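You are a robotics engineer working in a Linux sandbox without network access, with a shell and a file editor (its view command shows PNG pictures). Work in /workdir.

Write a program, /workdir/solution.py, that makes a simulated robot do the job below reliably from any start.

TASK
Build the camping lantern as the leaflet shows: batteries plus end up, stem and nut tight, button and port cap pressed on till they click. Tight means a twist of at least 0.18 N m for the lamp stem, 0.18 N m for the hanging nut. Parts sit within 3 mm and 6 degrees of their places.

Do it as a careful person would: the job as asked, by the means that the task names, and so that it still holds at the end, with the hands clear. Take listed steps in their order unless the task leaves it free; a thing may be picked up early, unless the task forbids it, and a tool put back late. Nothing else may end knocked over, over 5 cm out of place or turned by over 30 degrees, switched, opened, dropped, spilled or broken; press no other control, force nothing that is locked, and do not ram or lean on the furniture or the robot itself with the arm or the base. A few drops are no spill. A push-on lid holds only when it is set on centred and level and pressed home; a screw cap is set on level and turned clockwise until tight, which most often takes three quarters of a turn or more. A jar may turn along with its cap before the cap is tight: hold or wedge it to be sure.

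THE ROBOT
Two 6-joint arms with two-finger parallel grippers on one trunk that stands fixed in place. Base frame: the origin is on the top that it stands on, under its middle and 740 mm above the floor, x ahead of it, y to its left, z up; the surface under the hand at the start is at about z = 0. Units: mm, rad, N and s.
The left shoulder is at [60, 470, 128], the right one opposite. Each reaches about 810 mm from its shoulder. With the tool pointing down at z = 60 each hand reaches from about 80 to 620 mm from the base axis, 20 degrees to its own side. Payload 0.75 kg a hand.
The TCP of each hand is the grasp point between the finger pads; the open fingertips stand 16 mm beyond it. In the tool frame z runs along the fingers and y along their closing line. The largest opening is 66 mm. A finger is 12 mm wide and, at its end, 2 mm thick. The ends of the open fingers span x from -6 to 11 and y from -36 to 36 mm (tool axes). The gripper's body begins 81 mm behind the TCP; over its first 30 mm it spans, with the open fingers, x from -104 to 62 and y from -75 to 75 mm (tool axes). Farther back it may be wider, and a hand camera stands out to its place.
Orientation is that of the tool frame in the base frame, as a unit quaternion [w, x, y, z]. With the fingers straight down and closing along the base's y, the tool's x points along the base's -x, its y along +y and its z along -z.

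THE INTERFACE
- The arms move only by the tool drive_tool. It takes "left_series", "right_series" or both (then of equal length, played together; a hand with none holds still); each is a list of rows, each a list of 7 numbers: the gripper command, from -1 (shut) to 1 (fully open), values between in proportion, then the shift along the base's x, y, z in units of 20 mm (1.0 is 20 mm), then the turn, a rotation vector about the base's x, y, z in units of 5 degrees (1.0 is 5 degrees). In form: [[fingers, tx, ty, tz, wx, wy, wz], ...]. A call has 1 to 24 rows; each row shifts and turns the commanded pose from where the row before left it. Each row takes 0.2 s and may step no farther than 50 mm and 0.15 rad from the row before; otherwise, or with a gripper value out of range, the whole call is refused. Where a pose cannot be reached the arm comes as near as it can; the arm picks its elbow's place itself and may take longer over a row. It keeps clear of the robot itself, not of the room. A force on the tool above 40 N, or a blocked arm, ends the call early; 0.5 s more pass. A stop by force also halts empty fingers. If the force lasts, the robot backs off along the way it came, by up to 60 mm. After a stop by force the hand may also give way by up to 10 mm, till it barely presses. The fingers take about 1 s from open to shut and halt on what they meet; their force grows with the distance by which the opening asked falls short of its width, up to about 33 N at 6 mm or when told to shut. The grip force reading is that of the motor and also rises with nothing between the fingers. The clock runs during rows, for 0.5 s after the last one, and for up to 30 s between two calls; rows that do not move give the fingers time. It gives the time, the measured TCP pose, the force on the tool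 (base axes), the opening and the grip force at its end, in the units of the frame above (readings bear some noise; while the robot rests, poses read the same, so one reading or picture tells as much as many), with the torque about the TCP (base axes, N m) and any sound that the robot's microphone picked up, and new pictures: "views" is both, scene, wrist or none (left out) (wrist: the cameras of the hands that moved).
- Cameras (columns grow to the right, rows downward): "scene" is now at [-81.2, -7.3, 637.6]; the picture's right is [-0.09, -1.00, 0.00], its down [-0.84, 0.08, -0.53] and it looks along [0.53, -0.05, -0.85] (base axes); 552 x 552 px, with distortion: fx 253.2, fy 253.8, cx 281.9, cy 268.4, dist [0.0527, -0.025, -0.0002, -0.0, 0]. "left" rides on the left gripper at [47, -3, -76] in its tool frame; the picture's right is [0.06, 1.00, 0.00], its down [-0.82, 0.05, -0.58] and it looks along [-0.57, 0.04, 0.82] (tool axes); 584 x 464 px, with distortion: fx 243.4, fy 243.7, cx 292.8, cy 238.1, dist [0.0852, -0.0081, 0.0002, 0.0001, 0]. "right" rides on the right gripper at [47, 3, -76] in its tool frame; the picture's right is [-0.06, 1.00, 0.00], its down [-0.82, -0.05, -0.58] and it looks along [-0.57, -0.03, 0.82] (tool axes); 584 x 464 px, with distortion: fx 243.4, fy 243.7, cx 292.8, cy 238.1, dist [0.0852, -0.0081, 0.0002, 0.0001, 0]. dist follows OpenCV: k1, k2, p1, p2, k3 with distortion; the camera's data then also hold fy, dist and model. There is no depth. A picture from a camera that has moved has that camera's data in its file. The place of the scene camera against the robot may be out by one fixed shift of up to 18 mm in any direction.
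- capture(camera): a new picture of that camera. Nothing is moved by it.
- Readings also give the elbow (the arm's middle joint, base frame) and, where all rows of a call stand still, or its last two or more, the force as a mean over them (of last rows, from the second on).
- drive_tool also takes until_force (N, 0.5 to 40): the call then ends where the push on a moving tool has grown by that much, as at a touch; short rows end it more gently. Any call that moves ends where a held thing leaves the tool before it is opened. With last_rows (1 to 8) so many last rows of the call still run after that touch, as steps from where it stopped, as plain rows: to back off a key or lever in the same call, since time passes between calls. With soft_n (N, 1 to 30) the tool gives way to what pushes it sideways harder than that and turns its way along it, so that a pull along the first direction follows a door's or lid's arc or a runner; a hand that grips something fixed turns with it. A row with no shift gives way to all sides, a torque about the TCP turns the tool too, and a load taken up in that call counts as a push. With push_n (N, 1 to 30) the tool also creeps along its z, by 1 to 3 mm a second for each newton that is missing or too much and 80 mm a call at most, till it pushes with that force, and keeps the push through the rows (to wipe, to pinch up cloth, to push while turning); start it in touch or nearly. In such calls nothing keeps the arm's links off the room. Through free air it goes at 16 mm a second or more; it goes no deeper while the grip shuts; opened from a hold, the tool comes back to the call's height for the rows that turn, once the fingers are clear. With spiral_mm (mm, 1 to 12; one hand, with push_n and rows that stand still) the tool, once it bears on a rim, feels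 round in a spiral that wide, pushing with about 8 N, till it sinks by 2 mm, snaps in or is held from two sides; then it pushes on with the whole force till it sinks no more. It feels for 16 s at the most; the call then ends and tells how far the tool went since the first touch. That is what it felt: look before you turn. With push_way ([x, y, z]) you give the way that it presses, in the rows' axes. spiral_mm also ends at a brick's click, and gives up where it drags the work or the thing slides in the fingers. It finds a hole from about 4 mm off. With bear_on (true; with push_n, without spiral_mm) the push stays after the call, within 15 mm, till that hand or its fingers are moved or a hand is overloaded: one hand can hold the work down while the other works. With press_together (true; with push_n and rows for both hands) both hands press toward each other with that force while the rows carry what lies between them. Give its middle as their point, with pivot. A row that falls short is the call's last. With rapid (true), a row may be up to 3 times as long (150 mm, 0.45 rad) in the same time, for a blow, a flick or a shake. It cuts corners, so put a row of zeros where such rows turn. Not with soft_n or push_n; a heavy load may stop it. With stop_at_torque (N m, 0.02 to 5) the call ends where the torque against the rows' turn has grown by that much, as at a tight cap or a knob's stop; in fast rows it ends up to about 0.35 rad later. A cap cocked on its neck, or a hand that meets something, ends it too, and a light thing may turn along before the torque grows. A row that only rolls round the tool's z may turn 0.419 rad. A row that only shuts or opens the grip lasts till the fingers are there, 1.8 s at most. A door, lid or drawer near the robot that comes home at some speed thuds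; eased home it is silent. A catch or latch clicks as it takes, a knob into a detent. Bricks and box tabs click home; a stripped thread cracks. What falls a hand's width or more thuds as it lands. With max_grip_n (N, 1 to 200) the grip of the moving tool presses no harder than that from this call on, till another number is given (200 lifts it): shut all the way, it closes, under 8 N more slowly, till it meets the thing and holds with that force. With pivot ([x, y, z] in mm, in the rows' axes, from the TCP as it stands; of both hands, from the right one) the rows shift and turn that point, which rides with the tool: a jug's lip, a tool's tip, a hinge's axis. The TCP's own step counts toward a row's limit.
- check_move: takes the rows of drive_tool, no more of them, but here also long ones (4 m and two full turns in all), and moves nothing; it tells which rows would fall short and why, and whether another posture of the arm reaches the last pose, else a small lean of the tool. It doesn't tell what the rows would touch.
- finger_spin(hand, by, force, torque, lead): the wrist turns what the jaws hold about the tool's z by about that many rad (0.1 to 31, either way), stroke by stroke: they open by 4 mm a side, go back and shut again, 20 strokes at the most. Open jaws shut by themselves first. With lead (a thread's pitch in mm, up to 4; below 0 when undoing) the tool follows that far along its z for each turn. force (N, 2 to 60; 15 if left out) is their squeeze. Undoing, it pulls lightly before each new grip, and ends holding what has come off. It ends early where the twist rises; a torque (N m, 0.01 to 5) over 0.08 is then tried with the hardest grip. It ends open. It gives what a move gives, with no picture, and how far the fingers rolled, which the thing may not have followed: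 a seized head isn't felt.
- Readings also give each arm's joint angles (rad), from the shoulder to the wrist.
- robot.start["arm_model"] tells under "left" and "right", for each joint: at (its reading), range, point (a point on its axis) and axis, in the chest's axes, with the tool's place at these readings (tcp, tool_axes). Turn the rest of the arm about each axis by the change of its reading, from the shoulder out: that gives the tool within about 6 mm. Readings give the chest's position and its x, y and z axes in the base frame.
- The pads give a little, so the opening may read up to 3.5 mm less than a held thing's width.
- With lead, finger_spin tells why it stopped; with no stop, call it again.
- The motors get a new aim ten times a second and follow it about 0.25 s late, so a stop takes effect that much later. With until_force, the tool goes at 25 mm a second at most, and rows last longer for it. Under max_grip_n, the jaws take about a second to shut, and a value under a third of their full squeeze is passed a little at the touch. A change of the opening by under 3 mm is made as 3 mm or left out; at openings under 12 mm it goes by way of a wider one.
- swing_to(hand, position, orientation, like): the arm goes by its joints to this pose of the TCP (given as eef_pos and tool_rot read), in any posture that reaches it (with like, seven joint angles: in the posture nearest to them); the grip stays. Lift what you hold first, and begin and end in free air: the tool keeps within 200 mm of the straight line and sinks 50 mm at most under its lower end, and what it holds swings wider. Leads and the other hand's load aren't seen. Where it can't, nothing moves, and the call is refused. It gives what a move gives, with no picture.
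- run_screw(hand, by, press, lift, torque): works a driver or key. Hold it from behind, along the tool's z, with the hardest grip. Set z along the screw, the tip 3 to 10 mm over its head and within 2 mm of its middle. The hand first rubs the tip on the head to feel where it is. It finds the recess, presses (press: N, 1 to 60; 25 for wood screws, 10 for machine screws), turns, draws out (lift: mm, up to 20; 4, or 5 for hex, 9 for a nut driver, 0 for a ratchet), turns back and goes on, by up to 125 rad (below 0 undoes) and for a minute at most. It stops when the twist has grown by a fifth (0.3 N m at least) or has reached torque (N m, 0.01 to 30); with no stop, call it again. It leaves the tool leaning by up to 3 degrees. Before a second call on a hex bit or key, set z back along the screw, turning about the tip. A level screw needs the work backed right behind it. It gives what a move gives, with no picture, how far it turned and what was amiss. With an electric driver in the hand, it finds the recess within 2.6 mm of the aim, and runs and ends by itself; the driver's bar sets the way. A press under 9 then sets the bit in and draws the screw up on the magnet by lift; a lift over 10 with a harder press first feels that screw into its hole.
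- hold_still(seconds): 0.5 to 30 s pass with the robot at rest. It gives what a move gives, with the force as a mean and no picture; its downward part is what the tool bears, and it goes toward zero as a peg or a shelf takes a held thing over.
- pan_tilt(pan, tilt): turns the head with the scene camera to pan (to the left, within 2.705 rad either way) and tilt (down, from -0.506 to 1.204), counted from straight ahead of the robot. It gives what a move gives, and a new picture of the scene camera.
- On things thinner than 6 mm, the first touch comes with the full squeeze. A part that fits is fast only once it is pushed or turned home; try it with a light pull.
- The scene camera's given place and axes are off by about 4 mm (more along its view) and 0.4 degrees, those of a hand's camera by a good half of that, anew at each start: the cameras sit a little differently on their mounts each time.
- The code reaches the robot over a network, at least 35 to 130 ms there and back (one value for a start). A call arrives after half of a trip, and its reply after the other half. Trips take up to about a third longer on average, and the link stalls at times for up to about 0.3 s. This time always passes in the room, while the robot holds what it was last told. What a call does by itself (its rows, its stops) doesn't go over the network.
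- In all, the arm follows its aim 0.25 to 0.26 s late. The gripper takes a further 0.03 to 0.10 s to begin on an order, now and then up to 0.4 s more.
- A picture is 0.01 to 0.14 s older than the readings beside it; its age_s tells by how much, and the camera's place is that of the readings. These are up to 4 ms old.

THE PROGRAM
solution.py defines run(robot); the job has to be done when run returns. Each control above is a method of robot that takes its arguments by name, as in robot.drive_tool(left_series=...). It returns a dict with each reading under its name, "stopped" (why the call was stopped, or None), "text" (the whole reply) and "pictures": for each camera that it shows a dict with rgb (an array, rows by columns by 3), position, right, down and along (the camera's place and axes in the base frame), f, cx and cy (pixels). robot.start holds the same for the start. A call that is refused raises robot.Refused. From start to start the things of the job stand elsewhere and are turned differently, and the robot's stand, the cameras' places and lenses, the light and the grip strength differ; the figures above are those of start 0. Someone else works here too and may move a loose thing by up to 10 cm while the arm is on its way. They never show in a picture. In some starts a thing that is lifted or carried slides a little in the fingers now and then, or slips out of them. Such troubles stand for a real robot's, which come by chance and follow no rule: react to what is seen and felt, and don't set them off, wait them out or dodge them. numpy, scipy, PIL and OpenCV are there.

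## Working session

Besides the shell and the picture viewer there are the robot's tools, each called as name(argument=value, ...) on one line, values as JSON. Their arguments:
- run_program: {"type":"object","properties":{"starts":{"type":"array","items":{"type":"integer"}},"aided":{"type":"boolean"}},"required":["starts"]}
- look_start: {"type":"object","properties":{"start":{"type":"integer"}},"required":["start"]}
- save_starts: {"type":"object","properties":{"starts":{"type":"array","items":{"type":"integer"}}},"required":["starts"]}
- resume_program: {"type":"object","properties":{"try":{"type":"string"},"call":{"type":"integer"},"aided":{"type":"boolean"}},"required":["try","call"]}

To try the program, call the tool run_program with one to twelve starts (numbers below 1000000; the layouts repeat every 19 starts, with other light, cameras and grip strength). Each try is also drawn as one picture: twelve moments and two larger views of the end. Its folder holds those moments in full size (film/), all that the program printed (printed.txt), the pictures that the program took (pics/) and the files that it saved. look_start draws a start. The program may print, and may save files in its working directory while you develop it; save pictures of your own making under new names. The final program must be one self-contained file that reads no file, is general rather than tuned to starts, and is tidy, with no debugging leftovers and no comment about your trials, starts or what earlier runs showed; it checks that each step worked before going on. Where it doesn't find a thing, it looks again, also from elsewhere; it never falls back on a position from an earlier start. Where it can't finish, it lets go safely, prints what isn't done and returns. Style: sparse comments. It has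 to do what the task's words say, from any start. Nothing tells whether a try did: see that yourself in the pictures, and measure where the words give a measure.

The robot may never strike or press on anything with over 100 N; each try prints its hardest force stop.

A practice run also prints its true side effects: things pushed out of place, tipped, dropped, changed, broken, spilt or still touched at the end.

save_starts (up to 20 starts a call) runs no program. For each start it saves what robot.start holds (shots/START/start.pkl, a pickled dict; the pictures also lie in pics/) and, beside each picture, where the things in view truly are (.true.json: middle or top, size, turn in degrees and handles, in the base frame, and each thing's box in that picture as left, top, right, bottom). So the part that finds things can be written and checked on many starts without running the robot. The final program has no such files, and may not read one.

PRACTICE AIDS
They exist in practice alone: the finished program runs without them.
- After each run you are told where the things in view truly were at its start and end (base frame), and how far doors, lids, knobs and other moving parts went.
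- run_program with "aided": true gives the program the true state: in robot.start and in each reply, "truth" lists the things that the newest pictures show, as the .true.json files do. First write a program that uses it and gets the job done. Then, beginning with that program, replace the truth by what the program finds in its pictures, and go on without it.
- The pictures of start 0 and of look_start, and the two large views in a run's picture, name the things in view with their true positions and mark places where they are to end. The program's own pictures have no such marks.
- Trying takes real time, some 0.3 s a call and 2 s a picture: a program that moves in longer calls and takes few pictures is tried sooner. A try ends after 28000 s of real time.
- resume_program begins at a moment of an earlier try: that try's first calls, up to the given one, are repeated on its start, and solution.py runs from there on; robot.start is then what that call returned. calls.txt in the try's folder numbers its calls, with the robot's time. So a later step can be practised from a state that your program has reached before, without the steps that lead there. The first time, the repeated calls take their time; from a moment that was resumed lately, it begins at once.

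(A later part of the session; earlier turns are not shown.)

```bash
cd /workdir; ls; wc -l src/*.py; cat build.py; cat solution.py
```

```text
build.py
dev
pics
runs
shots
solution.py
src
start0
v
  119 src/a_geom.py
  177 src/b_shapes.py
  145 src/c_vision.py
  283 src/d_world.py
  307 src/e_arm.py
  139 src/f_job.py
  173 src/g_skills.py
  263 src/h_build.py
 1606 total
import glob
src=''.join(open(f).read() for f in sorted(glob.glob('/workdir/src/*.py'))).rstrip()+'\n'
open('/workdir/dev/lantern.py','w').write(src)
print(src.count('\n'),'lines')
import sys; sys.path.insert(0,'/workdir/dev')
from devjob import *
def main(j):
    j.wake()
    for a in j.arms: j.insist(j.calibrate,a)
    for t in j.steps(): j.insist(j.install,t)
def run(robot): guarded(main,robot)
```

```bash
cd /workdir; cat src/a_geom.py src/b_shapes.py src/c_vision.py
```

```text
"""Builds the camping lantern with two arms, guided by the scene and hand cameras.

One Kalman filter holds the errors of the arms and cameras and the pose of every part; each picture
refines it by fitting the parts' outlines. Lengths are in mm, angles in rad.
"""
import contextlib
import copy
import itertools

import cv2
import numpy as np
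from numpy.linalg import inv, norm
from scipy.spatial import ConvexHull
from scipy.spatial.transform import Rotation

X, Y, Z = np.eye(3)
PI = np.pi
DEG = PI / 180


class Trouble(Exception):
    """A step cannot be done as things stand."""


# ---------------------------------------------------------------- geometry

def rot(w):
    return cv2.Rodrigues(np.asarray(w, float))[0]


def rotvec(R):
    return Rotation.from_matrix(R).as_rotvec()


def frame(p=(0, 0, 0), R=np.eye(3)):
    T = np.eye(4)
    T[:3, :3], T[:3, 3] = R, p
    return T


def upright(x, y, z=0, yaw=0):
    return frame((x, y, z), rot(Z * yaw))


def shifted(T, d):
    return frame(T[:3, 3] + d, T[:3, :3])


def nudge(d):
    return frame(d[:3], rot(d[3:]))


def carry(T, points):
    return np.asarray(points, float) @ T[:3, :3].T + T[:3, 3]


def adjoint(T):
    R = T[:3, :3]
    return np.block([[R, np.cross(T[:3, 3], R.T).T], [np.zeros((3, 3)), R]])


def unit(v):
    return v / (norm(v, axis=-1, keepdims=True) + 1e-9)


def bearing(v):
    return np.arctan2(v[1], v[0])


def level(angle):
    return np.stack([np.cos(angle), np.sin(angle), 0 * angle], -1)


def wrap(angle):
    return (angle + PI) % (2 * PI) - PI


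def lean(T):
    return np.arccos(np.clip(T[2, 2], -1, 1))


def heading(azimuth, pitch=0):
    """Tool axes: fingers down, camera looking towards azimuth, fingers swung that way by pitch."""
    return rot(Z * azimuth) @ rot(-Y * pitch) @ np.diag([-1.0, 1, -1])


# ---------------------------------------------------------------- kinematics

FLANGE = np.array([[0, 0, 1.0], [0, 1, 0], [-1, 0, 0]])
UPPER_ARM, CRANK, FOREARM, HAND = 305.94, 0.1974, 300, 200
JOINT_MIN = np.array([-3.0, -1.75, 0.46, -2.6, 0.2, -2.95])
JOINT_MAX = np.array([3.0, 1.18, 2.8, 2.6, 2.15, 2.95])


def forward(shoulder, q):
    """The tool frame, and the axis and a point of each joint."""
    waist = rot(Z * q[0])
    elbow = shoulder + waist @ rot(Y * (q[1] + CRANK)) @ Z * UPPER_ARM
    fore = waist @ rot(Y * (q[1] + q[2] - PI / 2))
    wrist = elbow + fore[:, 0] * FOREARM
    bent = fore @ rot(X * q[3]) @ rot(Y * q[4])
    tool = frame(wrist + HAND * bent[:, 0], bent @ rot(X * q[5]) @ FLANGE)
    axes = np.array([Z, waist[:, 1], waist[:, 1], fore[:, 0], bent[:, 1], bent[:, 0]])
    return tool, axes, np.array([shoulder, shoulder, elbow, wrist, wrist, wrist])


def inverse(shoulder, T, strict=True):
    """Joint angles for a tool frame; if strict, None outside the comfortable range."""
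    w = T[:3, 3] - HAND * T[:3, 2] - shoulder
    d = norm(w)
    rise = np.arccos(np.clip((UPPER_ARM ** 2 + d * d - FOREARM ** 2) / (2 * UPPER_ARM * d), -1, 1))
    bend = np.arccos(np.clip((UPPER_ARM ** 2 + FOREARM ** 2 - d * d) / (2 * UPPER_ARM * FOREARM), -1, 1))
    q = [bearing(w), np.arccos(w[2] / d) - rise - CRANK, PI - bend + CRANK]
    L = (rot(Z * q[0]) @ rot(Y * (q[1] + q[2] - PI / 2))).T @ T[:3, :3] @ FLANGE.T
    q = np.array(q + [np.arctan2(L[1, 0], -L[2, 0]), np.arccos(np.clip(L[0, 0], -1, 1)),
                      np.arctan2(L[0, 1], L[0, 2])])
    return None if strict and ((q < JOINT_MIN) | (q > JOINT_MAX)).any() else q


# ---------------------------------------------------------------- shapes

def circle(r, z, x=0, y=0, n=None):
    """Points and tangents of a level circle; with a negative radius it runs clockwise."""
    n = n or max(48, int(2 * PI * abs(r)))
    a = np.arange(n) * 2 * PI / n
    return level(a) * r + (x, y, z), level(a + PI / 2)


def segment(a, b):
    a, b = np.array(a, float), np.array(b, float)
    f = np.arange(1.5, norm(b - a) - 1)[:, None]
    return a + f * unit(b - a), unit(b - a) + 0 * f


def corners(box):
    return np.array(list(itertools.product(*np.reshape(box, (3, 2)))), float)


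def box_edges(box):
    return [segment(a, b) for a, b in itertools.combinations(corners(box), 2) if (a != b).sum() == 1]


def turned(*profile, x=0, y=0):
    """The cones (x, y, r0, z0, r1, z1) of a solid of revolution given by points (r, z)."""
    return [(x, y, *a, *b) for a, b in zip(profile, profile[1:]) if b[1] > a[1]]


def grid(xs, ys, zs):
    return np.array(list(itertools.product(xs, ys, zs)), float)


def box_gap(points, boxes):
    points = points[:, None]
    return norm(np.maximum(boxes[..., 0] - points, points - boxes[..., 1]).clip(0), axis=2).min(initial=60)


def box_cloud(boxes):
    return np.vstack([grid(*[np.linspace(a, b, int(2 + (b - a) / 15)) for a, b in box]) for box in boxes])


class Shape:
    """Solids, the sharp edges that a camera sees on them, and points of known colour."""

    def __init__(self, cones=(), boxes=(), edges=(), skin=(), belly=()):
        self.cones = np.array(cones, float).reshape(-1, 6)
        self.boxes = np.array(boxes, float).reshape(-1, 3, 2)
        self.edge, self.tangent = map(np.vstack, zip(*edges))
        self.skin = dict(skin)
        self.belly = belly  # radius, height and half-axis of the outer and inner bulge of a glass
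        cloud = [circle(np.interp(z, (z0, z1), (r0, r1)), z, x, y, int(4 + max(r0, r1) / 2))[0]
                 for x, y, r0, z0, r1, z1 in self.cones for z in np.linspace(z0, z1, int(2 + (z1 - z0) / 15))]
        self.cloud = np.vstack(cloud + [box_cloud([box]) for box in self.boxes])
        self.middle = (self.cloud.min(0) + self.cloud.max(0)) / 2
        self.span = norm(self.cloud - self.middle, axis=1).max()
        self.radius, self.height = self.cones[:, [2, 4]].max(initial=0), self.cloud[:, 2].max()

    def outline(self, eye, step):
        """Points and tangents of the edges and of the silhouette, about step apart."""
        keep = np.diff(np.arange(len(self.edge) + 1) // max(step, 1)) > 0
        points, tangents = [self.edge[keep]], [self.tangent[keep]]
        for x, y, r0, z0, r1, z1 in self.cones:
            slope, d = (r1 - r0) / (z1 - z0), eye - (x, y, z0)
            c = (r0 + slope * d[2]) / (norm(d[:2]) + 1e-6)
            n = int((z1 - z0) * norm(d[:2]) / norm(d) / step + 0.5)
            if abs(c) < 0.95 and n and not (self.belly and slope):
                for side in (1, -1):
                    out, h = level(bearing(d) + side * np.arccos(c)), (np.arange(n)[:, None] + 0.5) / n * (z1 - z0)
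                    points.append((x, y, z0) + out * (r0 + slope * h) + Z * h)
                    tangents.append(side * unit(out * slope + Z) + 0 * h)
        for r, z, half in self.belly[int(norm(eye) > 400):]:
            d = (eye - Z * z) / (r, r, half)
            across = unit(np.cross(d, Z + 1e-3 * X))
            axes = np.array([across, np.cross(unit(d), across), unit(d)]) * (r, r, half)
            p, t = circle(np.sqrt(max(1 - 1 / (d @ d), 0)), 1 / norm(d), n=int(2 * PI * r / step))
            keep = abs(p @ axes[:, 2]) < 0.6 * half
            points.append(p[keep] @ axes + Z * z)
            tangents.append(unit(t[keep] @ axes))
        return np.vstack(points), np.vstack(tangents)

    def hides(self, points, eye, margin):
        """Which points the solids, grown by margin, hide from the eye."""
        hidden = np.zeros(len(points), bool)
        p, d = points[:, None], (eye - points)[:, None] + 1e-6
        if len(self.boxes):
            a, b = (self.boxes[..., 0] - margin - p) / d, (self.boxes[..., 1] + margin - p) / d
            hidden |= (np.minimum(a, b).max(2).clip(0) < np.maximum(a, b).min(2).clip(max=1)).any(1)
        if len(self.cones):
            x, y, r0, z0, r1, z1 = self.cones.T
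            a, b = (z0 - margin - p[..., 2]) / d[..., 2], (z1 + margin - p[..., 2]) / d[..., 2]
            first, last = np.minimum(a, b).clip(0), np.maximum(a, b).clip(max=1)
            slope = (r1 - r0) / (z1 - z0)
            u, v, r, dr = p[..., 0] - x, p[..., 1] - y, r0 + margin + slope * (p[..., 2] - z0), slope * d[..., 2]
            A = d[..., 0] ** 2 + d[..., 1] ** 2 - dr ** 2
            B = u * d[..., 0] + v * d[..., 1] - r * dr
            s = np.array([first, last, np.clip(-B / A, first, last)])
            hidden |= ((first < last) & ((A * s * s + 2 * B * s + u * u + v * v - r * r).min(0) < 0)).any(1)
        return hidden


def hoops(*circles):
    return np.vstack([circle(r, z, n=16)[0] for r, z in circles])


def cylinder(r, h, colour):
    return Shape(turned((r, 0), (r, h)), edges=[circle(r, 0), circle(r, h)],
                 skin={colour: hoops((r, 0.3 * h), (r, 0.7 * h), (0.5 * r, h))})


DECK = 40
WELLS = 29 * level(np.arange(4) * PI / 2)[:, :2]
ROD_HOLES = 54.2 * level(np.arange(4) * PI / 2 + PI / 4)[:, :2]
PINS = {'button': (-18.5, -84.6), 'cap': (18.5, -84.6)}
SOCKETS = [(-56 - 42.7 * i, 0) for i in range(4)]
RACK_BOARD = (-204.5, 25, -25, 25, 0, 8)
LEAFLET = (0, 2, -211, 211, 0, 300)


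def base_shape():
    rim, tangent = circle(63.8, DECK)
    free = (abs(rim[:, 0]) > 38) | (rim[:, 1] > 0)
    console = [(-37, -53), (-37, -103), (37, -103), (37, -53)]
    edges = [(rim[free], tangent[free]), (rim[free] - Z * (DECK - 0.5), tangent[free])]
    edges += [segment((*a, z), (*b, z)) for a, b in zip(console, console[1:]) for z in (0.5, DECK)]
    edges += [segment((*a, 0.5), (*a, DECK)) for a in console[1:3]]
    edges += [circle(13.4, DECK, *w) for w in WELLS] + [circle(3.3, DECK, *h) for h in ROD_HOLES]
    top = np.vstack([hoops((46, DECK), (60, DECK), (63.8, 20)), grid((-30, -8, 8, 30), (-66, -76, -97), [DECK])])
    return Shape(turned((63.8, 0.5), (63.8, DECK)) + turned((4, DECK), (4, 100)), [(-37, 37, -103, -50, 0.5, DECK)],
                 edges, {'green': top})


def rack_shape(filled=()):
    """The rack, with the stem and rods that stand at the filled places."""
    cones = [(x, y, 10, 8, 10, 35) for x, y in SOCKETS] + [(x, y, 3, 35, 3, 168) for x, y in filled if x]
    skin = {'brown': grid(np.linspace(-198, 18, 12), (-17, 17), [8]), 'wood': grid((-228, -216, 40), (-15, 0, 15), [0])}
    if (0, 0) in filled:
        cones += turned((12.5, 8), (12.5, 88), (3, 88), (3, 144))
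        skin['white'] = hoops((12.5, 20), (12.5, 45), (12.5, 70))
    return Shape(cones, [RACK_BOARD], box_edges(RACK_BOARD) + [circle(10, 35, *s) for s in SOCKETS], skin)


SHAPES = {
    'leaflet': Shape(boxes=[LEAFLET], edges=[segment((0, y, 0), (0, y, 150)) for y in (-211, 211)]
                     + [segment((0, -211, 0), (0, 211, 0))],
                     skin={'grey': grid([0], np.linspace(-200, 200, 20), [10]),
                           'wood': grid([0], (-240, -225, 225, 240), np.linspace(5, 45, 5))}),
    'base': base_shape(),
    'hood': Shape(turned((64, 0), (64, 14), (22, 26), (22, 40)),
                  edges=[circle(64, 0), circle(64, 14), circle(22, 40), circle(4.5, 40)],
                  skin={'green': hoops((58, 16), (40, 21), (12, 40))}),
    'cover': Shape(turned((47.9, 0), (47.9, 27), (24.8, 27), (24.8, 45)),
                   edges=[circle(47.9, 0), circle(47.9, 27), circle(24.8, 45), circle(4.4, 45)],
                   skin={'green': hoops((48, 12), (40, 27), (15, 45))}),
    'reflector': Shape(turned((24, 0), (24, 6), (44.8, 6), (44.8, 9.2), (14.6, 9.2), (14.6, 23.4)),
                       edges=[circle(44.8, 9.2), circle(14.6, 23.4), circle(3.4, 23.4)],
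                       skin={'grey': hoops((39, 9.2), (28, 9.2))}),
    'rack': rack_shape(),
    'stem': Shape(turned((12.5, 0), (12.5, 79.6), (2.8, 79.6), (2.8, 136)), edges=[circle(12.5, 79.6), circle(2.8, 136)],
                  skin={'white': hoops((12.5, 30), (12.5, 50), (12.5, 70), (8, 79.6))}),
    'rod': Shape(turned((2.9, 0), (2.9, 160)), edges=[circle(2.9, 0), circle(2.9, 160)]),
    'diffuser': Shape(turned((18, 0), (18, 73.5)), edges=[circle(18, 0), circle(18, 73.5), circle(14, 73.5)],
                      skin={'white': hoops((18, 20), (18, 45), (18, 65), (16, 73.5))}),
    'battery': Shape(turned((13, 0), (13, 48)), edges=[circle(13, 0), circle(13, 48)],
                     skin={'blue': hoops((13, 16), (13, 28), (13, 40)), 'grey': hoops((8, 48))}),
    'seal': Shape(turned((30.2, 0), (30.2, 7.6)), edges=[circle(30.2, 0), circle(30.2, 7.6), circle(25.5, 7.6)],
                  skin={'red': hoops((27.8, 7.6), (30.2, 4))}),
    'button': cylinder(12.5, 15.5, 'yellow'),
    'nut': Shape(turned((9.2, 0), (9.2, 5.7), (16.4, 5.7), (16.4, 18.4), (12, 18.4), (12, 21.3)),
                 edges=[circle(9.2, 0), circle(16.4, 5.7), circle(16.4, 18.4), circle(12, 21.3)],
                 skin={'black': hoops((16.4, 9), (16.4, 15), (13, 5.7), (14, 18.4)), 'yellow': hoops((9.2, 2), (6.5, 0))}),
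    'cap': cylinder(9, 13.5, 'black'),
    'globe': Shape(turned((28, 0), (28, 14), (39, 29), (44.5, 50), (39, 71), (28, 86), (28, 100)),
                   edges=[circle(28.1, 100), circle(-25, 100)], belly=[(43.7, 50, 41), (40.6, 50, 39)],
                   skin={'pale': hoops((36, 50), (30, 40), (30, 60))}),
}


# ---------------------------------------------------------------- pictures

def ramp(value, zero, one):
    return np.clip((value - zero) / (one - zero), 0, 1)


class View:
    """A picture with the camera that took it. Colours are judged against the wood of the table."""

    def __init__(self, picture, camera):
        self.camera, self.signed = camera, False
        self.f = np.array([picture['f'], picture.get('fy', picture['f'])])
        self.centre = np.array([picture['cx'], picture['cy']])
        self.dist = np.array(picture.get('dist', np.zeros(5)), float)
        self.rgb = cv2.GaussianBlur(picture['rgb'].astype(np.float32), (0, 0), 0.6)
        self.usable = np.zeros(self.rgb.shape[:2], np.uint8)
        self.usable[3:-3, 3:-3] = 1
        light = np.log(self.rgb + 8)
        warmth, tint = light[..., 0] - light[..., 2], light[..., 0] - light[..., 1]
        wood = (abs(warmth - 0.55) < 0.2) & (abs(tint - 0.22) < 0.1) & (self.rgb[..., 0] > 80)
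        if wood.mean() > 0.04:
            camera.wood = np.median(self.rgb[wood], 0)
        r, g, b = cv2.split(self.rgb * (WOOD / camera.wood).astype(np.float32))
        self.feature = cv2.merge([(r + g + b) / 3, 1.3 * (r - g), 1.3 * ((r + g) / 2 - b)])
        self.slope = [cv2.Sobel(self.feature, -1, 1 - i, i) / 8 for i in (0, 1)]
        blue, green = np.log((b + 8) / (r + 8)), np.log((g + 8) / (r + 8))
        bright = np.maximum(np.maximum(r, g), b)
        lit = ramp(bright, 25, 45)
        plain = lit * ramp(green, 0.2, 0.1) * ramp(blue, 0.35, 0.2)
        self.colour = {
            'green': lit * ramp(green, 0.1, 0.3) * ramp(green - blue, 0.1, 0.3),
            'blue': lit * ramp(blue, 0.2, 0.5) * ramp(blue - green, 0.05, 0.2),
            'red': lit * ramp(green, -0.4, -0.6),
            'yellow': ramp(bright, 50, 80) * ramp(green - blue, 0.7, 1.0),
            'brown': lit * ramp(blue, -0.72, -0.88) * ramp(green, -0.75, -0.6),
            'wood': lit * ramp(abs(blue + 0.58), 0.25, 0.15) * ramp(abs(green + 0.22), 0.15, 0.08),
            'black': ramp(bright, 100, 60) * ramp(green, 0.3, 0.15),
            'grey': plain * ramp(blue, -0.35, -0.2),
            'white': plain * ramp(blue, -0.48, -0.36) * ramp(bright, 70, 110)}
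        wood = self.colour['wood'] * ramp(blue, -0.42, -0.52) + 1e-4
        usual = cv2.blur(wood * blue.clip(-0.75, -0.5), (121, 121)) / cv2.blur(wood, (121, 121))
        self.colour['pale'] = plain * ramp(blue - usual, 0.04, 0.12) * ramp(blue, -0.1, -0.25)
        self.haze = np.log((np.minimum(np.minimum(r, g), b) + 20) / (bright + 20))

    def glassy(self):
        """The same view, in which edges are those of the haze that glass lays over what is behind it."""
        view = copy.copy(self)
        view.feature, view.signed = cv2.merge([300 * self.haze] * 3), True
        view.slope = [cv2.Sobel(view.feature, -1, 1 - i, i) / 8 for i in (0, 1)]
        return view

    def pixels(self, local):
        p = local[..., :2] / np.maximum(local[..., 2:], 1)
        rr = np.minimum((p * p).sum(-1, keepdims=True), 3)
        k1, k2, p1, p2, k3 = self.dist
        p = p * (1 + rr * (k1 + rr * (k2 + rr * k3))) + 2 * p[..., :1] * p[..., 1:] * (p1, p2) \
            + (rr + 2 * p * p) * (p2, p1)
        return p * self.f + self.centre

    def project(self, points):
        return self.pixels(carry(inv(self.camera.pose()), points))

    def on_plane(self, uv, z):
        """Where the rays through these pixels reach height z; nan if they don't."""
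        K = np.array([[self.f[0], 0, self.centre[0]], [0, self.f[1], self.centre[1]], [0, 0, 1]])
        p = cv2.undistortPoints(np.array(uv, float).reshape(-1, 1, 2), K, self.dist)[:, 0]
        T = self.camera.pose()
        d = np.c_[p, np.ones(len(p))] @ T[:3, :3].T
        s = (z - T[2, 3]) / d[:, 2:]
        return T[:3, 3] + d * np.where(s > 0, s, np.nan)

    def sample(self, image, uv):
        uv = np.atleast_2d(uv).astype(np.float32)
        uv = uv if uv.ndim == 3 else uv[None]
        return cv2.remap(image, uv[..., 0], uv[..., 1], cv2.INTER_LINEAR, borderMode=cv2.BORDER_CONSTANT)

    def shows(self, points):
        local = carry(inv(self.camera.pose()), points)
        u, v = self.pixels(local).round().astype(int).clip(0, np.array(self.usable.shape[::-1]) - 1).T
        return (local[:, 2] > 15) & (norm(local[:, :2], axis=1) < 1.6 * local[:, 2]) & (self.usable[v, u] > 0)

    def cover(self, points, grow, mask=None):
        """Rule out the part of the picture within the hull of these points."""
        local = carry(inv(self.camera.pose()), points)
        local = local[local[:, 2] > 5]
        if len(local) > 2:
            hull = cv2.convexHull(self.pixels(local).clip(-3000, 3000).round().astype(np.int32))
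            mask = self.usable if mask is None else mask
            cv2.fillConvexPoly(mask, hull, 0)
            cv2.polylines(mask, [hull], True, 0, 2 * grow + 1)

    def trace(self, points, tangents):
        """Pixels and pixel normals of a curve."""
        uv = self.project(points)
        d = unit(self.project(points + 0.1 * tangents) - uv)
        return uv, np.c_[d[:, 1], -d[:, 0]]

    def motion(self, points, normals):
        """How far each point's pixel moves along its normal for a twist of the points."""
        T = self.camera.pose()
        local = carry(inv(T), points)
        uv = self.pixels(local)
        d = np.array([((self.pixels(local + 0.01 * a) - uv) * normals).sum(1) for a in T[:3, :3]]).T / 0.01
        return np.c_[d, np.cross(points, d)]

    def contrast(self, step):
        return step[..., 0] if self.signed else norm(step, axis=2)

    def edges(self, uv, normals, reach, from_dark=False):
        """The best edge within reach along each normal, and a weight for it."""
        offsets = np.arange(-reach - 1.5, reach + 1.6, 0.5)
        line = uv[:, None] + normals[:, None] * offsets[:, None]
        along = normals[:, None, ::-1] * (1.2, -1.2)
        f = sum(self.sample(self.feature, line + k * along) for k in (-1, 0, 1)) / 3
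        step = (f[:, 4:] - f[:, :-4]) / 2
        g = step[..., 0] * (f[:, :-4, 0] < 80) if from_dark else self.contrast(step)
        mid, offsets = g[:, 1:-1].clip(0), offsets[3:-3]
        merit = (mid >= g[:, :-2]) * (mid > g[:, 2:]) * mid / (mid + 15) * np.exp(-0.8 * (offsets / reach) ** 2)
        i, j = np.arange(len(uv)), merit.argmax(1)
        a, b, c = g[i, j], g[i, j + 1], g[i, j + 2]
        found = offsets[j] + 0.25 * np.clip((a - c) / np.minimum(a - 2 * b + c, -1e-6), -1, 1)
        return uv + normals * found[:, None], (merit.max(1) > 0) * b * b / (b * b + 36)

    def match(self, uv, normals, skin, reach, stride):
        """The shift of an outline and its coloured points that suits the picture best, and its score."""
        best = np.zeros(2)
        uv, normals = uv[::1 + len(uv) // 120], normals[::1 + len(uv) // 120, None]
        for reach, stride in ((reach, stride), (stride, 0.5)):
            steps = np.arange(-(reach // stride), reach // stride + 1) * stride
            shifts = best + grid(steps, steps, [0])[:, :2]
            gu, gv = (self.sample(s, uv[:, None] + shifts) for s in self.slope)
            across = self.contrast(gu * normals[..., :1] + gv * normals[..., 1:])
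            along = abs(self.contrast(gu * normals[..., 1:] - gv * normals[..., :1]))
            sharp = np.maximum(across - along, 0)
            score = (sharp / (sharp + 5)).mean(0)
            if skin:
                colours = np.vstack([self.sample(self.colour[name], p[:, None] + shifts) for name, p in skin.items()])
                score += (colours.mean(0) - score) * min(len(colours) / 30, 0.5)
            best = shifts[score.argmax()]
        return best, score.max()


WOOD = np.array([165.0, 131, 88])
```

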